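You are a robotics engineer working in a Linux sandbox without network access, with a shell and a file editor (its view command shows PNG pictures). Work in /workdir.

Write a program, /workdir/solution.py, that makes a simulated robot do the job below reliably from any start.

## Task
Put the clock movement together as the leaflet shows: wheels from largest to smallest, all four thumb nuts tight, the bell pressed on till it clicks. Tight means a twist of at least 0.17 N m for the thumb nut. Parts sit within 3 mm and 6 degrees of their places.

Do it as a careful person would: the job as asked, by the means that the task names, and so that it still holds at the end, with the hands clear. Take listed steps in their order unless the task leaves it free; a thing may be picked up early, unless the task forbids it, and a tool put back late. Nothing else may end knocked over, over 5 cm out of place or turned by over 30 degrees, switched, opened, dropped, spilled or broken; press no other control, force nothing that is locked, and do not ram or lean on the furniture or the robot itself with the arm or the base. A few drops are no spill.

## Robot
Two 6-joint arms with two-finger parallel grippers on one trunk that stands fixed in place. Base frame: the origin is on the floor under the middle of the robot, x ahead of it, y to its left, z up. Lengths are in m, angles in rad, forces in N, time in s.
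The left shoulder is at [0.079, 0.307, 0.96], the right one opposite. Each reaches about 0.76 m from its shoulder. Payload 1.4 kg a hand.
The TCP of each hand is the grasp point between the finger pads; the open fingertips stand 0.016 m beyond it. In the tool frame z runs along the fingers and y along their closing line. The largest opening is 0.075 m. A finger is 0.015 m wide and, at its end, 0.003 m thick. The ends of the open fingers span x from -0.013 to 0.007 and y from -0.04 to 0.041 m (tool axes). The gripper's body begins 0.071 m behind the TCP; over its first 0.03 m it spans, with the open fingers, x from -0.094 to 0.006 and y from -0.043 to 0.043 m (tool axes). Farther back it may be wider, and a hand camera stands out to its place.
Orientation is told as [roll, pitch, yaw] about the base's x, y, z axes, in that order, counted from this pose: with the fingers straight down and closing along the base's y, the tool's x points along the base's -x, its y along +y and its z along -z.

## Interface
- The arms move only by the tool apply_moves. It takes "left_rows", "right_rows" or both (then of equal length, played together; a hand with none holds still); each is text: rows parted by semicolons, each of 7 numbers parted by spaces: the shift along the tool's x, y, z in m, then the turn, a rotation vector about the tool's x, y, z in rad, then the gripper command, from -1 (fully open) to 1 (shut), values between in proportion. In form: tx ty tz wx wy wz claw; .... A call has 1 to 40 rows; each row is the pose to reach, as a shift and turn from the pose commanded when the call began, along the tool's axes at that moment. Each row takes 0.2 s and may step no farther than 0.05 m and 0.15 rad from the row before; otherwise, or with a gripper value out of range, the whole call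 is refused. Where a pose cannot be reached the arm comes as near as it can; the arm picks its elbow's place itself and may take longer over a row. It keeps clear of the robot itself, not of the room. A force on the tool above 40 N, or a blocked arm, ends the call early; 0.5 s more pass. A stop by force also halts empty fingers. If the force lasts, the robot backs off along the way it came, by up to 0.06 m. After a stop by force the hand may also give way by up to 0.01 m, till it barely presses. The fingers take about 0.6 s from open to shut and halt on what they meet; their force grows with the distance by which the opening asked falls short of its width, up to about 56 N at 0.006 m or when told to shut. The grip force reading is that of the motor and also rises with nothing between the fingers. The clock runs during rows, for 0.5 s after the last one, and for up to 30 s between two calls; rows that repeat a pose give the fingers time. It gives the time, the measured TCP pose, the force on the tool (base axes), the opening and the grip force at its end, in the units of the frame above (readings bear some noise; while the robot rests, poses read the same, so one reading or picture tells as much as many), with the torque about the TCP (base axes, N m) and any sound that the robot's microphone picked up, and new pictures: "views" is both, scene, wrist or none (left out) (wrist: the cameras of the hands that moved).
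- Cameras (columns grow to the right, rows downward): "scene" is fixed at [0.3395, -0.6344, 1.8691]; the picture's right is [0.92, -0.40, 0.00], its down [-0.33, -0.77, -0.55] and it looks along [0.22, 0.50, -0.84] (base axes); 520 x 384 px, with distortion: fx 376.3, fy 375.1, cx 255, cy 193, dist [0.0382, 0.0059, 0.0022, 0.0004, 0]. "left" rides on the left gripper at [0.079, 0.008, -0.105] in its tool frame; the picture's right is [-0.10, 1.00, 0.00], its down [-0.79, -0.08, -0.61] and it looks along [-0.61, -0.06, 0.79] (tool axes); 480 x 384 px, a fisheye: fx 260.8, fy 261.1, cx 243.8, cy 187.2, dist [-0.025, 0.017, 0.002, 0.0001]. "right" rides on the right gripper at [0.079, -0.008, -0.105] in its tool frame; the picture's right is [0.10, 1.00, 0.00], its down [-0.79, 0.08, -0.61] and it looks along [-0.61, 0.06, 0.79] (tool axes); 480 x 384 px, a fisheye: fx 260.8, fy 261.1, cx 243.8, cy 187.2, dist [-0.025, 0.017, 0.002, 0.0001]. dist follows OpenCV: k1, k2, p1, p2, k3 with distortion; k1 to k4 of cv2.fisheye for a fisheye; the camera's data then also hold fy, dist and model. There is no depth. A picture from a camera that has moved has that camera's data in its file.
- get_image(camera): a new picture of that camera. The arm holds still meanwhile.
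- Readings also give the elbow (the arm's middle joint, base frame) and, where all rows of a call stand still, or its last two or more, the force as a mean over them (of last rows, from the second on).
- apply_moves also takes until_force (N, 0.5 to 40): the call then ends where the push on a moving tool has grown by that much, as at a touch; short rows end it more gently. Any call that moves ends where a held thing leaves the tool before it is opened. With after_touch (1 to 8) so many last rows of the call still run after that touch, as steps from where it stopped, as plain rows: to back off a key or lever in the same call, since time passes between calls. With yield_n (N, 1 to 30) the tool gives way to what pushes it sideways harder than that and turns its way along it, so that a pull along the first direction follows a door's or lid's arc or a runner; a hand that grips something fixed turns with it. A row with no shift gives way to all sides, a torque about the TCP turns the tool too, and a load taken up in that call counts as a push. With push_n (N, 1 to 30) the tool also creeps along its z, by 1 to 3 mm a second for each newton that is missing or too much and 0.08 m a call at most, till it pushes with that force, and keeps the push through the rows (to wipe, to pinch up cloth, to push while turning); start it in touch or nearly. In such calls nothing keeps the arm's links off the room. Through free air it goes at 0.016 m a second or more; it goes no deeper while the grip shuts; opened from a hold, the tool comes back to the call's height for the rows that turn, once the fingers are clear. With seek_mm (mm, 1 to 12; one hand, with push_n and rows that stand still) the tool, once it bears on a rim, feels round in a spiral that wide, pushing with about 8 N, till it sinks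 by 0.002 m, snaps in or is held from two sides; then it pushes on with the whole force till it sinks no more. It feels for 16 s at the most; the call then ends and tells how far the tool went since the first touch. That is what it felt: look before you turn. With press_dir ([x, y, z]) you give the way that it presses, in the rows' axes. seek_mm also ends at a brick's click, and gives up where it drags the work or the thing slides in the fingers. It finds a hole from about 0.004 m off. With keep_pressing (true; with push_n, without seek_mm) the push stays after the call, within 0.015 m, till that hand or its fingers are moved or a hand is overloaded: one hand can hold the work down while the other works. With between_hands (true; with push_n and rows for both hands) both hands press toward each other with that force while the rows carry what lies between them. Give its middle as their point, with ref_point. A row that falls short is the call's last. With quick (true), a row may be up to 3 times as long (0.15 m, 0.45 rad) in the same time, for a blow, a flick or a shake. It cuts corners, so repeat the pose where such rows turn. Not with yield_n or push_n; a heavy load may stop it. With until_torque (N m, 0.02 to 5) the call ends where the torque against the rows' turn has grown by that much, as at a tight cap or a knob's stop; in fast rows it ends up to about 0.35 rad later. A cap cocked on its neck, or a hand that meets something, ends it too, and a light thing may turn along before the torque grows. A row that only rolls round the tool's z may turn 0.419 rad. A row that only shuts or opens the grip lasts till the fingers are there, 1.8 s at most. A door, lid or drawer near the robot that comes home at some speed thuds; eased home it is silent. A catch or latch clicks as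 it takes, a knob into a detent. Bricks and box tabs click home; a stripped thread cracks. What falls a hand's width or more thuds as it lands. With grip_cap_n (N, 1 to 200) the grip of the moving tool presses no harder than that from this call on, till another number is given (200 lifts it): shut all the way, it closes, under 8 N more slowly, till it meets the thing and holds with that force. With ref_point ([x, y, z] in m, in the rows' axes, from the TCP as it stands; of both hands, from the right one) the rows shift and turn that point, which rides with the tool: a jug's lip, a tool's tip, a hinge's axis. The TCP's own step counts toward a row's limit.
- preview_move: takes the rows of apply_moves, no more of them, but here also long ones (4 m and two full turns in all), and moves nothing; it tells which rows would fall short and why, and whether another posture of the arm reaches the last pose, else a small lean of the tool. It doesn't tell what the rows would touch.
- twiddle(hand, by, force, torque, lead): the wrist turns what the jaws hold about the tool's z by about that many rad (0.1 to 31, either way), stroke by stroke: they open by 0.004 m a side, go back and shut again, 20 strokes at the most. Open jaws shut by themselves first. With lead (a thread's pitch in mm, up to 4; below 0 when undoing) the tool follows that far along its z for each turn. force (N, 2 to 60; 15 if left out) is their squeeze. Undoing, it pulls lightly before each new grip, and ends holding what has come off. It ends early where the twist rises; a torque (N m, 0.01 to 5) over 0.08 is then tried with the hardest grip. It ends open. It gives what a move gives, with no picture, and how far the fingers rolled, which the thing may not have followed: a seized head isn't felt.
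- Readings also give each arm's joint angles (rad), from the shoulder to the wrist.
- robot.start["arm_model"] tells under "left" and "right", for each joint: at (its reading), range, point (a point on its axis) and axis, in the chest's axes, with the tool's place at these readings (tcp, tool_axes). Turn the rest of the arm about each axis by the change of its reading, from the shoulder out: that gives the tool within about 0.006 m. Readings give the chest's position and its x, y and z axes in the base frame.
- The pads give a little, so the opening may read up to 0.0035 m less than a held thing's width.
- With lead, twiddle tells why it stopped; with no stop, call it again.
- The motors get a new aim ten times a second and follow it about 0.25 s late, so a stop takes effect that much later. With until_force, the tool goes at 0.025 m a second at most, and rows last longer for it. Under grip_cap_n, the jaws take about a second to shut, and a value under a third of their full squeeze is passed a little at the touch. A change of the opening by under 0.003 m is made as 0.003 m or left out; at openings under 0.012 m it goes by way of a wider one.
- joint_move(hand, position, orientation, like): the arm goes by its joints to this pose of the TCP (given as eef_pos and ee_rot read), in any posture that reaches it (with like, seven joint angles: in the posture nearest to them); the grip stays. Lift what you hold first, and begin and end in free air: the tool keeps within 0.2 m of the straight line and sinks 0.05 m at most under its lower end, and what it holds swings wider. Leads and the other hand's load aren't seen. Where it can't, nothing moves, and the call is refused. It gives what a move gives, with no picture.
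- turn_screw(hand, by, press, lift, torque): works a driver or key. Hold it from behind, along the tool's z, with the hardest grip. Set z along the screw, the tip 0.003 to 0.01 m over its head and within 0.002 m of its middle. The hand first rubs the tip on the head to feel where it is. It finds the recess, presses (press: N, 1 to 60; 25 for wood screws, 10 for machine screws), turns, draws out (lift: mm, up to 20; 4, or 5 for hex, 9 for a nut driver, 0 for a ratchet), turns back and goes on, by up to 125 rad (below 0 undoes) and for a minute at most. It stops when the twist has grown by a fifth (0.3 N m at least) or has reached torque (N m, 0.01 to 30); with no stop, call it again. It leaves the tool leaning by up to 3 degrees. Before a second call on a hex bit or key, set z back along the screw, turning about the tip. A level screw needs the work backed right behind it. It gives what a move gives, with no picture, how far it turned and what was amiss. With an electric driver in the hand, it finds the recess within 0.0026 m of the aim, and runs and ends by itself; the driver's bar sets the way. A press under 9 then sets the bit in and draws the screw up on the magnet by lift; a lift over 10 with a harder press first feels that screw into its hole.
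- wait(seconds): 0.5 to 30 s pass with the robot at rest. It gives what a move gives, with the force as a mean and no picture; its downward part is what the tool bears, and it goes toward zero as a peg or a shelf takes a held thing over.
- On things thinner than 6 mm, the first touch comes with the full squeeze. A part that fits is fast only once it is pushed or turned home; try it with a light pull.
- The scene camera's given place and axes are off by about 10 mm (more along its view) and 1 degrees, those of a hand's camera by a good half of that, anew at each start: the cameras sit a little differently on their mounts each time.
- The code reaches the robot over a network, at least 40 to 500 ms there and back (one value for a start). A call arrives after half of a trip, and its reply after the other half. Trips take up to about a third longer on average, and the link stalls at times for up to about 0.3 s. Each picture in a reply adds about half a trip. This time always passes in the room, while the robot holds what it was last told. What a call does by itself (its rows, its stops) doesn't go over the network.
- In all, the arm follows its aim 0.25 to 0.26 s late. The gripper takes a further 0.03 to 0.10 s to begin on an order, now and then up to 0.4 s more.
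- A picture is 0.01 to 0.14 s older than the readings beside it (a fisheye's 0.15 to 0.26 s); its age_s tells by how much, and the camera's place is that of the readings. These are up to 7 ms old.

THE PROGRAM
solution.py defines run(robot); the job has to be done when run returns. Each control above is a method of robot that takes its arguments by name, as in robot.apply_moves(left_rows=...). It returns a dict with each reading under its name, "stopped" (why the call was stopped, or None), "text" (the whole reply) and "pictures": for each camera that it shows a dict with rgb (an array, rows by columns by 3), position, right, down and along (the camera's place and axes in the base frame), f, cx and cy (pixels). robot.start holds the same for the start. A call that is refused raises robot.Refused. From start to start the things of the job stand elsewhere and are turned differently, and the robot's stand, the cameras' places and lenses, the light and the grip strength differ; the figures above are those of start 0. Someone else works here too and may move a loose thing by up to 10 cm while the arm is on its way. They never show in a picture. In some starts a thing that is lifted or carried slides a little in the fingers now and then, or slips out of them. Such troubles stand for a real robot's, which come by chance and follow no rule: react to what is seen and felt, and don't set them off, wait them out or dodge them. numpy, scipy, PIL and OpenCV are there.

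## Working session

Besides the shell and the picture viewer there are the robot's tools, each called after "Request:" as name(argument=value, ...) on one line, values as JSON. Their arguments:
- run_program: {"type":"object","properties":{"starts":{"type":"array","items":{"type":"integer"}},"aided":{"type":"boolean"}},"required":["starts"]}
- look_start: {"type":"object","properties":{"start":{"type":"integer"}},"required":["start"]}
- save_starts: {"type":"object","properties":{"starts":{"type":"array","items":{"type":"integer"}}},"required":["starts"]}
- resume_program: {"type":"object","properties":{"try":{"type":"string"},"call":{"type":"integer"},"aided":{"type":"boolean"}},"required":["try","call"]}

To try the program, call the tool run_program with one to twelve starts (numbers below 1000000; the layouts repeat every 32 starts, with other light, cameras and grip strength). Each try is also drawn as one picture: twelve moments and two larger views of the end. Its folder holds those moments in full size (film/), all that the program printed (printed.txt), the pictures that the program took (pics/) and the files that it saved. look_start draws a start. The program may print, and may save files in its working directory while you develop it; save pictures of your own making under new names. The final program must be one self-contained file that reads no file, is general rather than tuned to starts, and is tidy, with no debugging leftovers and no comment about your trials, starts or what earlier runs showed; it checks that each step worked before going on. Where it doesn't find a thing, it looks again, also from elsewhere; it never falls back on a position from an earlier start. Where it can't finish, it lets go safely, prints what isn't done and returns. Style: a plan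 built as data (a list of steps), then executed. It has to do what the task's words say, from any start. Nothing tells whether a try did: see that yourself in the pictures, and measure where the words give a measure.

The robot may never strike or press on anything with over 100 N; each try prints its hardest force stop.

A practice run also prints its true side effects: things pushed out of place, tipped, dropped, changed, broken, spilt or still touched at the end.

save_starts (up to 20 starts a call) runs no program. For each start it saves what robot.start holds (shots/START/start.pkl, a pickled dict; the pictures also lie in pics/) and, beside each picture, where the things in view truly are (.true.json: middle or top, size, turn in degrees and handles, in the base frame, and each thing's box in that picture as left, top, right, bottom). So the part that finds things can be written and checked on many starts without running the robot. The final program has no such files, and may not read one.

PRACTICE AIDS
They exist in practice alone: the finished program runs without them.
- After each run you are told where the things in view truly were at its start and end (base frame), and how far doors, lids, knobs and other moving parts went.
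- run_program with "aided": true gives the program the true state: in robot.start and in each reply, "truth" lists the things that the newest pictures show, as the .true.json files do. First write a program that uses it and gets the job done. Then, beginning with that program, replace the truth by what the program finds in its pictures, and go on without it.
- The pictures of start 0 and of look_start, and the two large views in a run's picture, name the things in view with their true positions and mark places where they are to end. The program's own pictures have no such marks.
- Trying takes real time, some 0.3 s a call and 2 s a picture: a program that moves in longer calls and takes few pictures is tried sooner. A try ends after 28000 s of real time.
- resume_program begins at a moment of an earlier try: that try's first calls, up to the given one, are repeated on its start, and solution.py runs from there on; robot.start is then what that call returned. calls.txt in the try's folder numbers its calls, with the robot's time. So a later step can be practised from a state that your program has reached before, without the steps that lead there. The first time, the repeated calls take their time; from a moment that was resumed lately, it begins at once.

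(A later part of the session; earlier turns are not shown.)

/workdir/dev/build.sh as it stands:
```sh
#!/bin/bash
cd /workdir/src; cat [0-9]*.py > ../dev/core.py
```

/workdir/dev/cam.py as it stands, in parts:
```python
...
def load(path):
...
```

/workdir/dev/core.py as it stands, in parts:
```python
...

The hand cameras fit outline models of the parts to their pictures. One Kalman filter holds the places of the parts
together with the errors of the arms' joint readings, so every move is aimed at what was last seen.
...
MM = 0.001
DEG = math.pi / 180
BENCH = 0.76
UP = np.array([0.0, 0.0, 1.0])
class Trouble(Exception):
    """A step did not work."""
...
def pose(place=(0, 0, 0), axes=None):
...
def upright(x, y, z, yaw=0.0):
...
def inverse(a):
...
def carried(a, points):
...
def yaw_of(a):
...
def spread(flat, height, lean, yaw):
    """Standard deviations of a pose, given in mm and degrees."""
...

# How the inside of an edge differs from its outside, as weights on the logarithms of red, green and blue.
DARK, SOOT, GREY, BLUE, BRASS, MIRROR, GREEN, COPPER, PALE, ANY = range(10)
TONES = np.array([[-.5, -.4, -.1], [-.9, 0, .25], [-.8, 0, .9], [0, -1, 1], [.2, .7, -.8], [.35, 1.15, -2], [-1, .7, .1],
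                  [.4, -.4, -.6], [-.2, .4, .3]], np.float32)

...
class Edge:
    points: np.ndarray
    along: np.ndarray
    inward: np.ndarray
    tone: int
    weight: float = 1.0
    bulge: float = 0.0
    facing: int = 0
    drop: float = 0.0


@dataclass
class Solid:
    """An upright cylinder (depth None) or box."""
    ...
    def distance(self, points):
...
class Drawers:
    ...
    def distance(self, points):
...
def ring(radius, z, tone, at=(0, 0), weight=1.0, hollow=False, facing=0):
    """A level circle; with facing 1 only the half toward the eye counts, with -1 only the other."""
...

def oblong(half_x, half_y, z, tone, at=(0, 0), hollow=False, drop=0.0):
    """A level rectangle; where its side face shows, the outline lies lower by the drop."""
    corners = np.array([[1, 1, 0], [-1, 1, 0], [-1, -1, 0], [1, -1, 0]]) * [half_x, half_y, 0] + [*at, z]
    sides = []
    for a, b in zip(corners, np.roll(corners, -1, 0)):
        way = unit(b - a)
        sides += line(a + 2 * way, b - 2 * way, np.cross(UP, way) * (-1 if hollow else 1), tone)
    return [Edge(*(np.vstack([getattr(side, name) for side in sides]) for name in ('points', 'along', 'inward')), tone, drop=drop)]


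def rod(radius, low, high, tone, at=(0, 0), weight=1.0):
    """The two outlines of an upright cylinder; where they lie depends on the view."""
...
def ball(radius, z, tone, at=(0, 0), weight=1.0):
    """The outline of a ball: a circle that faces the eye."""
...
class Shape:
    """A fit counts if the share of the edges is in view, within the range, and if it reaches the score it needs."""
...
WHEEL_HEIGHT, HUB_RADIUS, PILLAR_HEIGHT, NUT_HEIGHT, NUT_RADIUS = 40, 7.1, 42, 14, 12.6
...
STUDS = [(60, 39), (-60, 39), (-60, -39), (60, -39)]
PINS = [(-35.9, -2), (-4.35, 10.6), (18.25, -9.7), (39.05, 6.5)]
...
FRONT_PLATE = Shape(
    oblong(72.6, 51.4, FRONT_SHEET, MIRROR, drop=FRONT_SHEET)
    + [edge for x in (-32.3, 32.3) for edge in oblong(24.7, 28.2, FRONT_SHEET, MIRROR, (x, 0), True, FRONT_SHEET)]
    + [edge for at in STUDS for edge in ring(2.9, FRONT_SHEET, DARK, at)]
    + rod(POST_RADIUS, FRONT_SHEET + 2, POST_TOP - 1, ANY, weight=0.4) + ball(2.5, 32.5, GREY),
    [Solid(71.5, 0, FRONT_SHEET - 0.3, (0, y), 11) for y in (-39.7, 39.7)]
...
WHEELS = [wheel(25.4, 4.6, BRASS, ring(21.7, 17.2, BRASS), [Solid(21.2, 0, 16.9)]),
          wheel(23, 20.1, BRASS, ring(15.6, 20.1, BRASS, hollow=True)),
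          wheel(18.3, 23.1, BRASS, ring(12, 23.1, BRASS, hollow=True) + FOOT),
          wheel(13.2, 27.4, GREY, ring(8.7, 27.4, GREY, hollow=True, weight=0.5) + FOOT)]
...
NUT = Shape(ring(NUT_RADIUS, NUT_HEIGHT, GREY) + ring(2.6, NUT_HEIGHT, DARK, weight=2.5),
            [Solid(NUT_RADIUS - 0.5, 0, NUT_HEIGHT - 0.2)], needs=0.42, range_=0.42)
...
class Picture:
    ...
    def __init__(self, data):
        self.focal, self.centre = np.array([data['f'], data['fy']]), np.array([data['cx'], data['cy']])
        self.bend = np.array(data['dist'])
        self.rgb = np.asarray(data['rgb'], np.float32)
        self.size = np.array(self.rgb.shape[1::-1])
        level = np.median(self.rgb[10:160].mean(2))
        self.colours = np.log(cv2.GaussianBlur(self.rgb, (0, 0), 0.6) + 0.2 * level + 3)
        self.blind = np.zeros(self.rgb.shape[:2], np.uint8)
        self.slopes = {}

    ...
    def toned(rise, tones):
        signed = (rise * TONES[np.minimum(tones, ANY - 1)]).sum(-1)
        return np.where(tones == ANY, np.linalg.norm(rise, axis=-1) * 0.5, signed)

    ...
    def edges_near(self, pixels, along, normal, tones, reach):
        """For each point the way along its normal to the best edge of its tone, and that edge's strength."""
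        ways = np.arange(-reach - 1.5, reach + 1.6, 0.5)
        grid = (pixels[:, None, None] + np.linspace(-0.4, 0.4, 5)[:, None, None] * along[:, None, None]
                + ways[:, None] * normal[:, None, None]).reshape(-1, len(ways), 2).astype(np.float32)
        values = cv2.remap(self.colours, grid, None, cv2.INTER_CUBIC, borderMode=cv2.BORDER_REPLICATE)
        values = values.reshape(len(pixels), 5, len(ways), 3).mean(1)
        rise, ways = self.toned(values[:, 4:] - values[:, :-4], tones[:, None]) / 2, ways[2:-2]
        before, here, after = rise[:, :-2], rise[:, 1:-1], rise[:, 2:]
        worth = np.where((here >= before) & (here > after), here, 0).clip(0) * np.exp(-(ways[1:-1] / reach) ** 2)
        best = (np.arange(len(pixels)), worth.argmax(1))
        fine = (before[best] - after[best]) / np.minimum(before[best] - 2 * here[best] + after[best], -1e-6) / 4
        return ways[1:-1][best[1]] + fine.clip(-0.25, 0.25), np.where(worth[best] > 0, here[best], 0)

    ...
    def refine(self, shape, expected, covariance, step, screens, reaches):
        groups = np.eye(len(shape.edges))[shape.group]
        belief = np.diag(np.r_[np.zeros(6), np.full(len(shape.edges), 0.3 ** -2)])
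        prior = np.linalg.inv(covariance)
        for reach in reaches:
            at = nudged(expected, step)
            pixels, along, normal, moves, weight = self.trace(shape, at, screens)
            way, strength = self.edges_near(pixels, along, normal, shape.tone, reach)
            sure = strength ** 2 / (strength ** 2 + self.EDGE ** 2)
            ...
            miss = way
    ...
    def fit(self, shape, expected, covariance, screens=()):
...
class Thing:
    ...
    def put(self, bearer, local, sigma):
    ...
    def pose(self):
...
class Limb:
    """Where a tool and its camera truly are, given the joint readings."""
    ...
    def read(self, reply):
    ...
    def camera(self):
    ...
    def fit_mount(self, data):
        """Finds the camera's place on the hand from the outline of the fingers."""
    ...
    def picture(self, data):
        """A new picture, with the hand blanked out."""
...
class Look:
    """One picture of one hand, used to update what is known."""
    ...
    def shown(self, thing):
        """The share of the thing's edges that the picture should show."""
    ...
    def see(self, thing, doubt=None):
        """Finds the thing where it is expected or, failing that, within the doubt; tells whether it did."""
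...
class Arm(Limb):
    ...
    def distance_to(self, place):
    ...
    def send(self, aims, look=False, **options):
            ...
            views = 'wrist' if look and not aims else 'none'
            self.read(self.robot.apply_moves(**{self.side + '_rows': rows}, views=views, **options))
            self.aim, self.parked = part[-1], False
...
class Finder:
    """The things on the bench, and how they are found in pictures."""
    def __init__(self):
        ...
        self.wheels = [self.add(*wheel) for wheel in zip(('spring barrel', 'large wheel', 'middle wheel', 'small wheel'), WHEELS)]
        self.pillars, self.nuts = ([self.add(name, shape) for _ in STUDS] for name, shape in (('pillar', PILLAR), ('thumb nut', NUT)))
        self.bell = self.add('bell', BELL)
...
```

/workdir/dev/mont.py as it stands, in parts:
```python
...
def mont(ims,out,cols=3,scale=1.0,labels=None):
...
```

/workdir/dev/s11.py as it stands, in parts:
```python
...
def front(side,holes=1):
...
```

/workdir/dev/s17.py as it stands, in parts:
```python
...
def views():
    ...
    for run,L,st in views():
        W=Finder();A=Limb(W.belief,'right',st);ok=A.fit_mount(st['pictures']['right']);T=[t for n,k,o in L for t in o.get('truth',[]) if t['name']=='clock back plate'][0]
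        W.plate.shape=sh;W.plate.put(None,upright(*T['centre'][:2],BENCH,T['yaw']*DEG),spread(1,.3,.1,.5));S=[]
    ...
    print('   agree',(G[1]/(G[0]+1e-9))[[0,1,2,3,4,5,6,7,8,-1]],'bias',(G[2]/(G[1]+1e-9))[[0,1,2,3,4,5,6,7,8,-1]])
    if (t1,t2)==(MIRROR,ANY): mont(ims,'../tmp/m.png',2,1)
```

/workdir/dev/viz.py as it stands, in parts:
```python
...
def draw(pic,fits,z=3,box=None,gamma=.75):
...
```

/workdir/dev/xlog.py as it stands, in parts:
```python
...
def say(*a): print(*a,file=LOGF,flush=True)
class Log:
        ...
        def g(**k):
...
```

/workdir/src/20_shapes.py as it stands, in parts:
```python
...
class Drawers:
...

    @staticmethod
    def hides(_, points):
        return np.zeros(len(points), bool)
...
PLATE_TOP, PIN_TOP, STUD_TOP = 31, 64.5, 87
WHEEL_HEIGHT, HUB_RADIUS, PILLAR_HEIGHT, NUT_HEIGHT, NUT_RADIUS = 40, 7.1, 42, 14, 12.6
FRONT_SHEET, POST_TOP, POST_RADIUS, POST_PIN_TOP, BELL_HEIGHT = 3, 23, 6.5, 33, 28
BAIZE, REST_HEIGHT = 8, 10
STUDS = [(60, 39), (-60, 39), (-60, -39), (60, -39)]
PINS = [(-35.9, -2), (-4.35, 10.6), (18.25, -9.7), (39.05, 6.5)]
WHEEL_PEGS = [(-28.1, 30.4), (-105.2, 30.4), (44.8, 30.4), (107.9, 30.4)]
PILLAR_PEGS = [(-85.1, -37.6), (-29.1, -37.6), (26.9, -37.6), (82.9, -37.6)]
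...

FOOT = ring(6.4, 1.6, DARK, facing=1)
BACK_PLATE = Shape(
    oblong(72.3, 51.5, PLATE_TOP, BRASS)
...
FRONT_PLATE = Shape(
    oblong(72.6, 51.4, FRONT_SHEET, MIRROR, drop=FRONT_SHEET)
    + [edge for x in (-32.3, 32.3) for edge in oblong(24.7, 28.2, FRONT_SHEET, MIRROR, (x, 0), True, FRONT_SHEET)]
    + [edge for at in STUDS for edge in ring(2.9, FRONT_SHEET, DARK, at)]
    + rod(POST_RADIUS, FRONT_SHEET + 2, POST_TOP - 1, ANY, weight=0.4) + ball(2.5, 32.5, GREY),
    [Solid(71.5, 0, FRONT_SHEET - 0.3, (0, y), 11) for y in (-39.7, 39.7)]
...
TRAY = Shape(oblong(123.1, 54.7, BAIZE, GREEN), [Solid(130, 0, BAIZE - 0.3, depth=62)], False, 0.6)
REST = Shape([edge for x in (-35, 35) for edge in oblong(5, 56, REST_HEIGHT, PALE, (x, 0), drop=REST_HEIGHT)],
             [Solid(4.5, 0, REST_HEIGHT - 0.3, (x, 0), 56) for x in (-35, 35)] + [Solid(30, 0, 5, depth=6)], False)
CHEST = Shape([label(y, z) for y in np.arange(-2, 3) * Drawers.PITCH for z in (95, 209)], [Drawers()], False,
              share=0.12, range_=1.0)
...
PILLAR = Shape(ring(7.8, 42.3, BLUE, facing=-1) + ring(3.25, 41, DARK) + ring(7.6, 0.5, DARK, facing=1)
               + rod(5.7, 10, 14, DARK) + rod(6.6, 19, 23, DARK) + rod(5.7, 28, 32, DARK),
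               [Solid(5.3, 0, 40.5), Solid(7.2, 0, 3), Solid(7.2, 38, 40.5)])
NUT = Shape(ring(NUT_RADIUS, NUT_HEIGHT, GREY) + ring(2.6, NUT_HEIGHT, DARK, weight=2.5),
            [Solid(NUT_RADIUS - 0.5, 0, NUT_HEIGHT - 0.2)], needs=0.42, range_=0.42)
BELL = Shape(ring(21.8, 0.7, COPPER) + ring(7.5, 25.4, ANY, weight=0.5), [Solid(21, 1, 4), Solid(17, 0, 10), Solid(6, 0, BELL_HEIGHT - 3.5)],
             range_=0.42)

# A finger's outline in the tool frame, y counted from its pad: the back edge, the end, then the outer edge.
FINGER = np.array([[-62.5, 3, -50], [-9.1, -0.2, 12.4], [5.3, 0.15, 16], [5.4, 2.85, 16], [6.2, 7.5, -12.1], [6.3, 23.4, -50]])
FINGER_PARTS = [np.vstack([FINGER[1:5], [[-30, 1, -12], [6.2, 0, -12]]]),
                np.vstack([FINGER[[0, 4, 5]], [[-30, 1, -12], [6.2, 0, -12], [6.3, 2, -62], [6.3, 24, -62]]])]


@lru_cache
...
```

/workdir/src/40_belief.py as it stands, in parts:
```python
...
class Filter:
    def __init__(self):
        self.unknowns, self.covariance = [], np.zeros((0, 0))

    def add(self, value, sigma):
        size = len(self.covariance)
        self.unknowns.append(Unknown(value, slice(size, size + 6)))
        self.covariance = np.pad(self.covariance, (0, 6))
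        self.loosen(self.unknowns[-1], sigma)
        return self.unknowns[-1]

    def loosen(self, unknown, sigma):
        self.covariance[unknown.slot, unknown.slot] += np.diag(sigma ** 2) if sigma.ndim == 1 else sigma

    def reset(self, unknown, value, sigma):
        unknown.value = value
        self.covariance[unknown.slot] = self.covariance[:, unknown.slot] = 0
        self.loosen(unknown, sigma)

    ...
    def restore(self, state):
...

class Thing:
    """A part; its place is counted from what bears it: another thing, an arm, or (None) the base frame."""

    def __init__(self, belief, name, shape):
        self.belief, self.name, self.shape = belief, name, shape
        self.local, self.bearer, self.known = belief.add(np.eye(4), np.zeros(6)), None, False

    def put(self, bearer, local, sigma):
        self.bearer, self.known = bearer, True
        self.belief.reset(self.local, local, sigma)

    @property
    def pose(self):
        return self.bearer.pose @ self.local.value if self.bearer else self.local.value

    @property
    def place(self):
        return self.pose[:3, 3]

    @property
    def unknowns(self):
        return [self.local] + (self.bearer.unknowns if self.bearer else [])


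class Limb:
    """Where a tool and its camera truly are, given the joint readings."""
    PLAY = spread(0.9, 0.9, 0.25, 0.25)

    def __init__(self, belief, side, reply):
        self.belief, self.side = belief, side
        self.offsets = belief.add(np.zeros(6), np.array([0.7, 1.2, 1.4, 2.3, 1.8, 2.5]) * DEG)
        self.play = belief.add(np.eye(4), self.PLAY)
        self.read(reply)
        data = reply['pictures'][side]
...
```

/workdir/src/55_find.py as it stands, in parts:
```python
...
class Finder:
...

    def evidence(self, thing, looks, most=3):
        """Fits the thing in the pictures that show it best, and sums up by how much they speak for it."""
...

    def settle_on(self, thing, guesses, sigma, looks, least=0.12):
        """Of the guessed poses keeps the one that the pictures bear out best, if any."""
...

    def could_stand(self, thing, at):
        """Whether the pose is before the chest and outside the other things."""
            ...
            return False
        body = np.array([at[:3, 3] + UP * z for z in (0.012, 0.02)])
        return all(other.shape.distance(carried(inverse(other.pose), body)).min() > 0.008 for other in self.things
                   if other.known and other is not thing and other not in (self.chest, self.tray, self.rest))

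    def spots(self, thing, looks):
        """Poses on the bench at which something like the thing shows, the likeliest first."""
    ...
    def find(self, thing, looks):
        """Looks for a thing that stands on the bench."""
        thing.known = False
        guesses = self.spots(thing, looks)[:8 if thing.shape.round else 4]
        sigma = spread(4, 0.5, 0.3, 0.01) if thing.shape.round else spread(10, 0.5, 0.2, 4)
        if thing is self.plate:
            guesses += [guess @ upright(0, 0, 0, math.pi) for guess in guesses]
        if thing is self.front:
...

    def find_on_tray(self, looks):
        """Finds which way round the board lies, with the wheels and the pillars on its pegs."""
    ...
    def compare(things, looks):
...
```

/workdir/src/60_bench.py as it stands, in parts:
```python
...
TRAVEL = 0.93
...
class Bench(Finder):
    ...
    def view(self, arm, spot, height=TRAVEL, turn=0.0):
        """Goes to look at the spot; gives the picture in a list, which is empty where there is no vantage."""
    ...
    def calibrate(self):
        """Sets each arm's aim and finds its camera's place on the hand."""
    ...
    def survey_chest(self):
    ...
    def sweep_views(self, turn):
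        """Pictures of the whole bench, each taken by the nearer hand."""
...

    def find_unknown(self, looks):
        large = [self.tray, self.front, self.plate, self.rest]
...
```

```bash
cd /workdir/src; python - <<'E'
import re
s=open('20_shapes.py').read()
s=s.replace('''# How the inside of an edge differs from its outside, as weights on the logarithms of red, green and blue.
DARK, SOOT, GREY, BLUE, BRASS, MIRROR, GREEN, COPPER, PALE, ANY = range(10)
TONES = np.array([[-.5, -.4, -.1], [-.9, 0, .25], [-.8, 0, .9], [0, -1, 1], [.2, .7, -.8], [.35, 1.15, -2], [-1, .7, .1],
                  [.4, -.4, -.6], [-.2, .4, .3]], np.float32)''','''# How the inside of an edge differs from its outside, as weights on the logarithms of red, green and blue, and on yellowness.
DARK, SOOT, GREY, BLUE, BRASS, MIRROR, YELLOW, GREEN, COPPER, PALE, ANY = range(11)
TONES = np.array([[-.5, -.4, -.1, 0], [-.9, 0, .25, 0], [-.8, 0, .9, 0], [0, -1, 1, 0], [.2, .7, -.8, 0], [.35, 1.15, -2, 0],
                  [0, 0, 0, 1], [-1, .7, .1, 0], [.4, -.4, -.6, 0], [-.2, .4, .3, 0]], np.float32)''')
s=s.replace("    drop: float = 0.0\n","    drop: float = 0.0\n    slack: float = 0.3\n")
s=s.replace("def oblong(half_x, half_y, z, tone, at=(0, 0), hollow=False, drop=0.0):","def oblong(half_x, half_y, z, tone, at=(0, 0), hollow=False, drop=0.0, slack=0.3):")
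s=s.replace("tone, drop=drop)]","tone, drop=drop, slack=slack)]")
open('20_shapes.py','w').write(s)
s=open('30_vision.py').read()
s=s.replace('''        level = np.median(self.rgb[10:160].mean(2))
        self.colours = np.log(cv2.GaussianBlur(self.rgb, (0, 0), 0.6) + 0.2 * level + 3)
''','''        soft = cv2.GaussianBlur(self.rgb, (0, 0), 0.6) + 0.2 * np.median(self.rgb[10:160].mean(2)) + 3
        yellow = 1.5 * (soft[..., 1] - soft[..., 2]) / cv2.GaussianBlur(soft.mean(2), (0, 0), 1.3)
        self.colours = np.dstack([np.log(soft), yellow]).astype(np.float32)
''')
s=s.replace("np.linalg.norm(rise, axis=-1) * 0.5","np.linalg.norm(rise[..., :3], axis=-1) * 0.5")
s=s.replace("len(ways), 3).mean(1)","len(ways), -1).mean(1)")
s=s.replace("np.full(len(shape.edges), 0.3 ** -2)","[edge.slack ** -2 for edge in shape.edges]")
open('30_vision.py','w').write(s)
E
cd ../dev; ./build.sh; cat > s20.py <<'E'
import pickle,sys
from core import *
from s17 import views
from viz import draw
from mont import mont
np.set_printoptions(precision=1,suppress=True,linewidth=200)
def closed(t0,t1,sl,extra=True):
    E=(oblong(72.3,51.5,31,t0,slack=sl)+oblong(72.4,51.3,76,t1,drop=3,slack=sl)+[e for x in (-32.3,32.3) for e in oblong(24.7,28.2,76,t1,(x,0),True,3,sl)]
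      +[e for at in STUDS for e in rod(3.05,78,85,GREY,at,1.5)+ring(2.6,87.7,GREY,at,.7,facing=-1)+rod(5.7,41,45,BLUE,at)+rod(6.6,50,54,BLUE,at)+ring(7.8,31.5,BLUE,at,facing=1)]
      +ball(2.5,105.5,GREY))
    if extra: E+=[e for at in PINS for e in ring(HUB_RADIUS,71,GREY,at)]
    S=([Solid(82,0,24,depth=60),Solid(71.8,0,30.7,depth=51)]+[Solid(5.2,31,73,at) for at in STUDS]+[Solid(2.2,0,87,at) for at in STUDS]
      +[Solid(s.radius,s.low+73,s.high+73,s.at,s.depth) for s in FRONT_PLATE.solids]+[Solid(s.radius,s.low+31,s.high+31,at) for w,at in zip(WHEELS,PINS) for s in w.solids])
    return Shape(E,S,False)
run,L,st=next(views())
for cfg in ((BRASS,MIRROR,.3),(BRASS,MIRROR,1.5),(BRASS,YELLOW,.3),(YELLOW,YELLOW,.3),(YELLOW,YELLOW,1.5),(BRASS,BRASS,1.5)):
    sh=closed(*cfg);W=Finder();A=Limb(W.belief,'right',st);A.fit_mount(st['pictures']['right']);T=[t for n,k,o in L for t in o.get('truth',[]) if t['name']=='clock back plate'][0]
    W.plate.shape=sh;W.plate.put(None,upright(*T['centre'][:2],BENCH,T['yaw']*DEG),spread(1,.3,.1,.5));G=np.zeros((3,len(sh.edges)));R=[];S=[];ims=[]
    for i,(n,k,o) in enumerate(L[:32]):
        if n=='apply_moves' and 'right' in o.get('pictures',{}):
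            A.read(o);lk=Look(A,W.things)
            if lk.shown(W.plate)<.3 or lk.distance(W.plate)>.33: continue
            lk.see(W.plate,spread(6,3,1.5,3));f=lk.fits[W.plate];S.append(f.score*100);d=f.detail;g=np.eye(len(sh.edges))[sh.group].T;G+=[g@d['weight'],g@(d['weight']*d['agrees']),g@(d['weight']*d['agrees']*d['way'])]
            N=[t for t in o['truth'] if t['name']=='thumb nut' and t['centre'][2]>.84]
            if N and i>19:
                at=inverse(A.camera)@pose(np.array(N[0]['centre'])-UP*.007);nf=lk.picture.fit(NUT,at,np.diag(spread(4,4,1,.01)**2))
                R.append(((A.camera@nf.pose)[:3,3]+UP*.007-W.plate.place-(np.array(N[0]['centre'])-[*T['centre'][:2],BENCH]))/MM)
                if len(R)==3: ims.append(draw(lk.picture,[f,nf],3,(260,190)))
    print(cfg,np.array(S).round(),'rel',np.mean(R,0),np.std(R,0),len(R),'agree',(100*G[1]/(G[0]+1e-9))[[0,1,2,3,4,5,6,7,8,-5,-4,-3,-2,-1]].round(),'bias',(G[2]/(G[1]+1e-9))[[0,1,2,3,4,5,6,7,8,-5,-4,-3,-2,-1]])
    if cfg==(YELLOW,YELLOW,.3): mont(ims,'../tmp/m.png',1,1)
E
python s20.py
```

```text
(4, 5, 0.3) [62. 58. 58. 56. 55. 55. 55.] rel [-1.   3.1 -1.2] [0.3 0.7 0.3] 3 agree [72. 49. 56. 28. 38. 56.  0.  0. 30. 54. 82. 64. 79. 69.] bias [ 0.2 -0.5 -0.1 -0.3 -0.2  0.3  0.   0.  -0.6 -0.5 -0.5 -0.5 -0.2 -0.2]
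(4, 5, 1.5) [64. 59. 59. 56. 56. 56. 55.] rel [-1.1  3.1 -1.1] [0.2 0.6 0.1] 3 agree [73. 50. 59. 31. 38. 56.  0.  0. 32. 50. 79. 64. 80. 69.] bias [ 0.2 -0.5 -0.1 -0.4 -0.2  0.3  0.   0.  -0.6 -0.4 -0.5 -0.4 -0.2 -0.2]
(4, 6, 0.3) [65. 65. 59. 58. 58. 58. 57.] rel [-1.1  2.9 -1.4] [0.1 0.5 0.2] 3 agree [73. 61. 54. 43. 34. 39.  0.  0. 24. 59. 71. 55. 74. 66.] bias [ 0.2  0.4  0.6  0.1 -0.2  0.5  0.   0.  -0.5 -0.6 -0.4 -0.5 -0.1 -0.2]
(6, 6, 0.3) [66. 65. 60. 58. 58. 58. 56.] rel [-1.2  2.7 -1.5] [0.2 0.6 0.2] 3 agree [77. 62. 53. 41. 38. 36. 37.  0. 39. 50. 69. 55. 73. 65.] bias [ 0.3  0.3  0.7  0.1 -0.2  0.5 -0.5  0.  -0.6 -0.4 -0.4 -0.5 -0.1 -0.1]
(6, 6, 1.5) [67. 65. 60. 59. 58. 59. 57.] rel [-1.3  2.8 -1.6] [0.2 0.5 0.2] 3 agree [77. 63. 58. 41. 37. 37. 48.  0. 38. 47. 71. 57. 72. 64.] bias [ 0.3  0.4  0.8  0.2 -0.2  0.5 -0.3  0.  -0.7 -0.4 -0.4 -0.5 -0.1 -0.1]
(4, 4, 1.5) [63. 60. 58. 58. 55. 56. 55.] rel [-1.1  3.1 -1.2] [0.3 0.7 0.4] 3 agree [73. 51. 55. 33. 36. 54.  0.  0. 28. 53. 79. 62. 78. 69.] bias [ 0.2 -0.1  0.2 -0.4 -0.3  0.3  0.   0.  -0.6 -0.5 -0.5 -0.5 -0.1 -0.2]
```

```bash
cd /workdir/dev; python - <<'E'
s=open('s20.py').read()
s=s.replace("R.append(((A.camera@nf.pose)[:3,3]+UP*.007-W.plate.place-(np.array(N[0]['centre'])-[*T['centre'][:2],BENCH]))/MM)",
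"stud=min([carried(W.plate.pose,np.array([*a,76])*MM) for a in STUDS],key=lambda p:np.linalg.norm(p[:2]-[.375,0]));R.append(np.r_[(A.camera@nf.pose)[:3,3]-stud,np.array(N[0]['centre'])-[.375,0,.843]]/MM)")
s=s.replace("np.mean(R,0),np.std(R,0),len(R),'agree',(100*G[1]/(G[0]+1e-9))[[0,1,2,3,4,5,6,7,8,-5,-4,-3,-2,-1]].round(),'bias',(G[2]/(G[1]+1e-9))[[0,1,2,3,4,5,6,7,8,-5,-4,-3,-2,-1]])","*R,'off',A.offsets.value/DEG,yaw_of(W.plate.pose)/DEG)")
open('s20.py','w').write(s)
E
python s20.py
```

```text
(4, 5, 0.3) [62. 58. 58. 56. 55. 55. 55.] rel [ 1.1  7.2 17.3  3.   6.  18. ] [-0.5  6.3 15.7  2.   4.  17. ] [-1.4  5.8  9.6  1.   3.  11. ] off [ 0.7 -0.  -0.4 -0.5  0.7  0.3] 134.01694627490988
(4, 5, 1.5) [64. 59. 59. 56. 56. 56. 55.] rel [ 0.9  7.3 17.2  3.   6.  18. ] [-0.6  6.2 15.8  2.   4.  17. ] [-1.4  5.6 10.   1.   3.  11. ] off [ 0.8 -0.1 -0.4 -0.5  0.8  0.4] 133.9699136340751
(4, 6, 0.3) [65. 65. 59. 58. 58. 58. 57.] rel [ 0.8  7.3 16.7  3.   6.  18. ] [-0.5  5.9 15.7  2.   4.  17. ] [-1.5  5.5  9.3  1.   3.  11. ] off [ 0.7 -0.1 -0.3 -0.6  0.7  0. ] 134.12334029819118
(6, 6, 0.3) [66. 65. 60. 58. 58. 58. 56.] rel [ 0.8  7.1 16.8  3.   6.  18. ] [-0.6  6.1 15.4  2.   4.  17. ] [-1.5  5.5  9.3  1.   3.  11. ] off [ 0.9 -0.1 -0.2 -0.9  1.3  0.3] 134.2253188879017
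(6, 6, 1.5) [67. 65. 60. 59. 58. 59. 57.] rel [ 0.7  7.3 16.6  3.   6.  18. ] [-0.7  6.1 15.3  2.   4.  17. ] [-1.5  5.6  9.1  1.   3.  11. ] off [ 1.  -0.1 -0.1 -0.9  1.3  0.3] 134.2401925503757
(4, 4, 1.5) [63. 60. 58. 58. 55. 56. 55.] rel [ 1.1  7.1 17.3  3.   6.  18. ] [-0.5  6.2 15.7  2.   4.  17. ] [-1.5  5.8  9.3  1.   3.  11. ] off [ 0.8 -0.  -0.3 -0.6  0.7  0.3] 133.97371943812496
```

View /workdir/tmp/m.png

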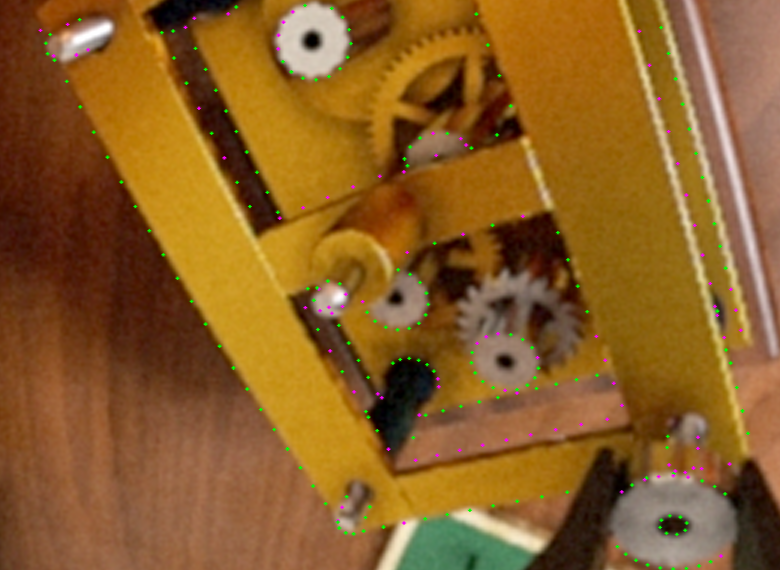

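```bash
cd /workdir/src; python - <<'E'
s=open('20_shapes.py').read()
s=s.replace('''FOOT = ring(6.4, 1.6, DARK, facing=1)
BACK_PLATE = Shape(''','''def sheet(z):
    """The outlines of the front plate and of its two windows. The glint on their bevels shifts them in a picture."""
    windows = [edge for x in (-32.3, 32.3) for edge in oblong(24.7, 28.2, z, MIRROR, (x, 0), True, FRONT_SHEET, 0.8)]
    return oblong(72.5, 51.4, z, MIRROR, drop=FRONT_SHEET, slack=0.8) + windows


def stacked(shape, x, y, z):
    return [Solid(part.radius, part.low + z, part.high + z, (part.at[0] + x, part.at[1] + y), part.depth) for part in shape.solids]


FOOT = ring(6.4, 1.6, DARK, facing=1)
BACK_PLATE = Shape(''')
s=s.replace('''    oblong(72.6, 51.4, FRONT_SHEET, MIRROR, drop=FRONT_SHEET)
    + [edge for x in (-32.3, 32.3) for edge in oblong(24.7, 28.2, FRONT_SHEET, MIRROR, (x, 0), True, FRONT_SHEET)]
    + [edge for at in STUDS for edge in ring(2.9, FRONT_SHEET, DARK, at)]
''','''    sheet(FRONT_SHEET) + [edge for at in STUDS for edge in ring(2.9, FRONT_SHEET, DARK, at)]
''')
s=s.replace('''             range_=0.42)

# A finger''','''             range_=0.42)
MOVEMENT = Shape(
    oblong(72.3, 51.5, PLATE_TOP, BRASS) + sheet(FRONT_TOP) + ball(2.5, FRONT_SEAT + 32.5, GREY)
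    + [edge for at in PINS for edge in ring(HUB_RADIUS, PLATE_TOP + WHEEL_HEIGHT, GREY, at)]
    + [edge for at in STUDS for edge in rod(3.05, 78, 85, GREY, at, 1.5) + ring(2.6, 87.7, GREY, at, 0.7, facing=-1)
       + rod(5.7, 41, 45, BLUE, at) + rod(6.6, 50, 54, BLUE, at) + ring(7.8, 31.5, BLUE, at, facing=1)],
    BACK_PLATE.solids + stacked(FRONT_PLATE, 0, 0, FRONT_SEAT) + [Solid(5.2, PLATE_TOP, FRONT_SEAT, at) for at in STUDS]
    + [solid for shape, at in zip(WHEELS, PINS) for solid in stacked(shape, *at, PLATE_TOP)], False, 0.42)

# A finger''')
s=s.replace("BAIZE, REST_HEIGHT = 8, 10\n","FRONT_SEAT, FRONT_TOP, THREAD_START, BELL_SEAT = 73, 76, 82, 85\nBAIZE, REST_HEIGHT = 8, 10\n")
open('20_shapes.py','w').write(s)

s=open('40_belief.py').read()
a=s.index('class Thing:');b=s.index('class Limb:')
s=s[:a]+'''class Thing:
    """A part; its place is counted from what bears it: another thing, an arm, or (None) the base frame."""

    def __init__(self, belief, name, shape, pinch=0.0, width=0.0):
        """The fingertips take it at the height pinch, where it has that width."""
        self.belief, self.name, self.shape, self.pinch, self.width = belief, name, shape, pinch * MM, width * MM
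        self.local, self.bearer, self.found = belief.add(np.eye(4), np.zeros(6)), None, False

    def put(self, bearer, local, sigma):
        self.bearer, self.found = bearer, True
        self.belief.reset(self.local, local, sigma)

    def doubt(self, flat, height, lean, yaw):
        return spread(flat, height, lean, 0.01 if self.shape.round else yaw)

    @property
    def known(self):
        return self.found and (self.bearer.known if isinstance(self.bearer, Thing) else True)

    @property
    def pose(self):
        return self.bearer.pose @ self.local.value if self.bearer else self.local.value

    @property
    def place(self):
        return self.pose[:3, 3]

    @property
    def unknowns(self):
        return [self.local] + (self.bearer.unknowns if self.bearer else [])


'''+s[b:]
open('40_belief.py','w').write(s)

s=open('55_find.py').read()
a=s.index('    def __init__(self):');b=s.index('    def evidence(')
s=s[:a]+'''    def __init__(self):
        self.belief, self.things = Filter(), []
        self.chest, self.tray, self.rest = self.add('chest', CHEST), self.add('board', TRAY), self.add('plate rest', REST)
        self.plate, self.front = self.add('back plate', BACK_PLATE), self.add('front plate', FRONT_PLATE, 14, 13)
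        names = 'spring barrel', 'large wheel', 'middle wheel', 'small wheel'
        self.wheels = [self.add(*wheel, 2 * HUB_RADIUS) for wheel in zip(names, WHEELS, (25.5, 28, 31, 35))]
        self.pillars = [self.add('pillar', PILLAR, 31, 16) for _ in STUDS]
        self.nuts = [self.add('thumb nut', NUT, 10.5, 2 * NUT_RADIUS) for _ in STUDS]
        self.bell = self.add('bell', BELL, 25, 14)
        for thing, at in zip(self.wheels + self.pillars, WHEEL_PEGS + PILLAR_PEGS):
            thing.put(self.tray, pose(np.array([*at, BAIZE]) * MM), spread(1.2, 0.5, 0.3, 0.01))

    def add(self, *details):
        self.things.append(Thing(self.belief, *details))
        return self.things[-1]

'''+s[b:]
a=s.index('    def settle_on(');b=s.index('    def could_stand(')
s=s[:a]+'''    def settle_on(self, thing, guesses, sigma, looks):
        """Of the guessed poses keeps the one that the pictures bear out best, if any. What the thing bears has a say."""
        least = 0.3 if thing is self.rest else 0.12
        start, results = self.belief.state(), []
        for guess in guesses:
            thing.put(None, guess, sigma)
            total = self.evidence(thing, looks)
            if total > least:
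                total += sum(max(0, self.evidence(other, looks, 1)) for other in self.things if other.bearer is thing)
            results.append((total, self.belief.state()))
            self.belief.restore(start)
        best, state = max(results + [(least, start)], key=lambda result: result[0])
        self.belief.restore(state)
        thing.found = best > least
        return thing.found

'''+s[b:]
s=s.replace('''        body = np.array([at[:3, 3] + UP * z for z in (0.012, 0.02)])
        return all(other.shape.distance(carried(inverse(other.pose), body)).min() > 0.008 for other in self.things
                   if other.known and other is not thing and other not in (self.chest, self.tray, self.rest))
''','''        body = np.array([at[:3, 3] + UP * z for z in (0.012, 0.02)])
        aside = (thing, self.chest, self.rest, self.front if thing is self.rest else self.tray)
        return all(other.shape.distance(carried(inverse(other.pose), body)).min() > 0.008 for other in self.things
                   if other.known and other not in aside)
''')
s=s.replace("        thing.known = False\n","        thing.found = False\n")
s=s.replace("        if thing is self.plate:\n","        if thing in (self.plate, self.tray):\n")
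a=s.index('    def find_on_tray(');b=s.index('    @staticmethod\n    def compare(')
s=s[:a]+s[b:]
s=s.rstrip()+'''

    def take_stock(self, looks):
        """Gives up the places of the loose things that these pictures speak against, and looks for all that is missing."""
        large, small = [self.tray, self.front, self.plate, self.rest], [self.bell] + self.nuts + self.wheels + self.pillars
        for group in (large, small):
            loose = [thing for thing in group if thing.bearer in (None, self.tray)]
            for thing in loose:
                if thing.known and thing is not self.rest and self.evidence(thing, looks) < 0:
                    thing.found = False
            for thing in loose:
                if not thing.found:
                    self.find(thing, looks)
            self.compare([self.chest] + [thing for thing in loose if thing in large], looks)
        if not self.rest.found and self.front.known and self.front.bearer is None and self.front.place[2] > BENCH + 0.005:
            self.rest.put(None, upright(*self.front.place[:2], BENCH, math.pi / 2), spread(8, 0.1, 0.1, 8))


'''
s=s.replace('''            self.compare([self.chest] + [thing for thing in loose if thing in large], looks)
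''','''            if group is large:
                self.compare([self.chest] + loose, looks)
''')
open('55_find.py','w').write(s)

s=open('60_bench.py').read()
a=s.index('    def find_unknown(')
s=s[:a]+'''    def search(self, wanted, looks):
        """Adds pictures of the whole bench, from one side after another, till these things are found."""
        for turn in (0, 0.4, -0.4):
            looks = looks + self.sweep_views(turn)
            self.take_stock(looks)
            if all(thing.known for thing in wanted):
                return
        raise Trouble('not found: ' + ', '.join(thing.name for thing in wanted if not thing.known))

    def survey(self):
        self.calibrate()
        self.search([thing for thing in self.things if thing is not self.rest], self.survey_chest())

    def look_for(self, thing):
        """Looks round about the place where the thing was and, if that fails, everywhere."""
        spot = thing.place * [1, 1, 0] + UP * BENCH
        arms = sorted(self.arms, key=lambda arm: arm.distance_to(spot) + 0.2 * bool(arm.held))
        looks = []
        for arm in arms:
            if not looks:
                for turn, across in ((0, 0), (0.4, 0.06), (-0.4, -0.06)):
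                    looks += self.view(arm, spot + [0, across, 0], TRAVEL, turn)
        self.take_stock(looks)
        if not thing.known:
            self.search([thing], looks)


'''
open('60_bench.py','w').write(s)
E
cd ../runs; python - <<'E'
import pickle
L=pickle.load(open('015_start24/log.pkl','rb'))
for n,k,o in L:
    if o.get('heard'): print(repr(o['heard']),o['text'][:400])
    if o.get('stopped'): print(o['stopped'])
E
grep -A1 -E '^press' 015_start24/log.txt | sed -e 's/M \[.*open/open/' | paste - - | cut -c1-200 | awk 'NR%2==1' | head -12;  grep -A1 -E '^(drag|grip|open)' 016_start20/log.txt | sed -e 's/M \[.*open/open/' | paste - - | cut -c1-200 | awk 'NR%2==1'
```

```text
'snap' time: 1119.0
left_eef_pos: [0.25, 0.4506, 0.9802]
left_ee_rot: [0.0, -0.098, 0.602]
left_contact_force: [-0.3, 0.9, 1.0]
left_ft_torque: [0.0, 0.02, 0.01]
left_opening: 0.0246
left_grasp_force: 0.1
left_joint angles: [-0.663, -0.037, 0.0, 1.848, 1.232, 1.564, -0.061]
left_elbow: [0.0681, 0.3062, 1.224]
right_eef_pos: [0.4429, -0.0209, 0.8782]
right_ee_rot: [0.024, -0.196, 0.622]
right_contact_forc
stopped in row 8 (right hand): the held thing left the tool; the commanded pose is now the measured one
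the twist at the wrist rose to the torque asked for
the twist at the wrist rose to the torque asked for
press 27 err [ 1.87  1.48 -0.32] lag [ -0.  26. -20.  20.  -1.   1.] F [-1.7, -1.7, 1.7] open 0.0135 54.7  	    [([0.445, -0.015, 0.86], 148.0, 1, [0.846, 0.875])]
press 29 err [ 2.97  1.38 -0.71] lag [ 1. 27.  8. -6. -1.  0.] F [-2.3, -1.3, 4.8] open 0.0135 55.3  	    [([0.446, -0.014, 0.86], 148.0, 1, [0.846, 0.874])]
press 31 err [ 2.37  2.09 -1.11] lag [ -1.  33.  27. -30.  -1.   0.] F [0.2, 0.8, 7.9] open 0.0135 54.6  	    [([0.446, -0.014, 0.86], 148.0, 0, [0.846, 0.874])]
press 33 err [ 2.48  2.3  -1.59] lag [ -1.  43.  39. -46.  -2.  -2.] F [0.0, 0.3, 10.0] open 0.0135 55.2  	    [([0.446, -0.014, 0.86], 148.0, 0, [0.846, 0.874])]
press 35 err [ 2.49  2.3  -1.97] lag [ -1.  54.  50. -64.  -1.  -1.] F [-1.3, -1.2, 12.3] open 0.0135 54.6  	    [([0.446, -0.014, 0.86], 148.0, 0, [0.846, 0.874])]
press 37 err [ 2.32  1.62 -2.24] lag [  1.  73.  46. -72.   1.   1.] F [-2.6, -1.7, 16.2] open 0.0135 55.3  	    [([0.446, -0.014, 0.86], 148.0, 0, [0.846, 0.874])]
press 39 err [ 2.52  2.02 -2.73] lag [ -0.  82.  60. -92.  -1.  -1.] F [-2.1, -2.2, 16.8] open 0.0135 55.4  	    [([0.446, -0.014, 0.86], 148.0, 0, [0.846, 0.874])]
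press 41 err [ 2.04  2.04 -4.11] lag [  -1.   97.   59. -102.   -1.   -1.] F [-3.5, -2.8, 19.5] open 0.0135 54.5  {'heard': 'snap'}	    [([0.446, -0.015, 0.859], 148.0, 0, [0.845, 0.873])]
press 43 err [ 2.35  1.64 -4.3 ] lag [   0.  110.   67. -120.   -0.    0.] F [-3.0, -2.1, 21.6] open 0.0135 55.1  	    [([0.446, -0.015, 0.859], 148.0, 0, [0.845, 0.873])]
press 45 err [ 2.05  2.15 -4.7 ] lag [  -1.  122.   75. -138.   -1.   -1.] F [-3.6, -3.9, 25.1] open 0.0135 54.6  	    [([0.446, -0.015, 0.859], 148.0, 0, [0.845, 0.873])]
press 47 err [ 2.16  2.25 -5.18] lag [  -1.  138.   76. -150.   -1.   -2.] F [-6.7, -5.2, 26.2] open 0.0135 54.7  	    [([0.446, -0.015, 0.859], 148.0, 0, [0.845, 0.873])]
press 49 err [ 2.07  1.75 -6.79] lag [  -0.  147.   85. -171.   -0.   -0.] F [-5.4, -3.9, 29.0] open 0.0135 55.2  	    [([0.446, -0.014, 0.859], 148.0, 0, [0.845, 0.873])]
grip 8 err [0. 0. 0.] lag [-4. -0. -2. -2. -3. -4.] F [-2.0, 1.7, 0.1] open 0.0056 56.7  	drag 9 err [ 7.19 -1.58  0.17] lag [ -5. -19.  26.   8.  -4.  -5.] F [5.1, -1.6, 0.5] open 0.0056 57.1  
    [([0.642, -0.003, 0.803], -167.0, 0, [0.76, 0.847])]	drag 11 err [15.22 -1.96 -0.28] lag [-18. -29.  15. 111.   0.  -0.] F [8.8, -2.8, 0.1] open 0.0056 56.9  
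    [([0.624, 0.006, 0.803], -161.0, 0, [0.76, 0.847])]	drag 13 err [ 3.23  2.04 -0.25] lag [-23. -26.  10. 117.  11.  16.] F [6.8, -1.3, 0.0] open 0.0056 56.6  
    [([0.603, 0.014, 0.803], -157.0, 0, [0.76, 0.847])]	drag 15 err [0.13 1.53 0.15] lag [-25. -31.  22.  98.  13.  21.] F [7.2, -0.7, 0.7] open 0.0056 56.7  
    [([0.586, 0.02, 0.803], -152.0, 0, [0.76, 0.847])]	drag 17 err [-1.46  0.11 -0.07] lag [-24. -29.  21.  94.  13.  14.] F [7.6, 0.0, -0.6] open 0.0056 57.2  
    [([0.571, 0.024, 0.803], -147.0, 0, [0.76, 0.847])]	drag 19 err [ 2.86 -0.74  0.1 ] lag [-24. -33.  26. 104.  15.   8.] F [10.9, -2.4, 0.2] open 0.0056 57.4  
    [([0.558, 0.025, 0.803], -146.0, 0, [0.76, 0.847])]	drag 21 err [-0.9   0.13 -0.1 ] lag [-23. -29.  17. 111.  14.   4.] F [7.7, -0.5, 0.5] open 0.0056 57.4  
    [([0.54, 0.026, 0.803], -146.0, 0, [0.76, 0.847])]	open 24 err [ 2.42  1.34 -0.41] lag [-2. -2.  0.  8.  4.  2.] F [0.4, -0.3, 1.2] open 0.0216 0.1  
```

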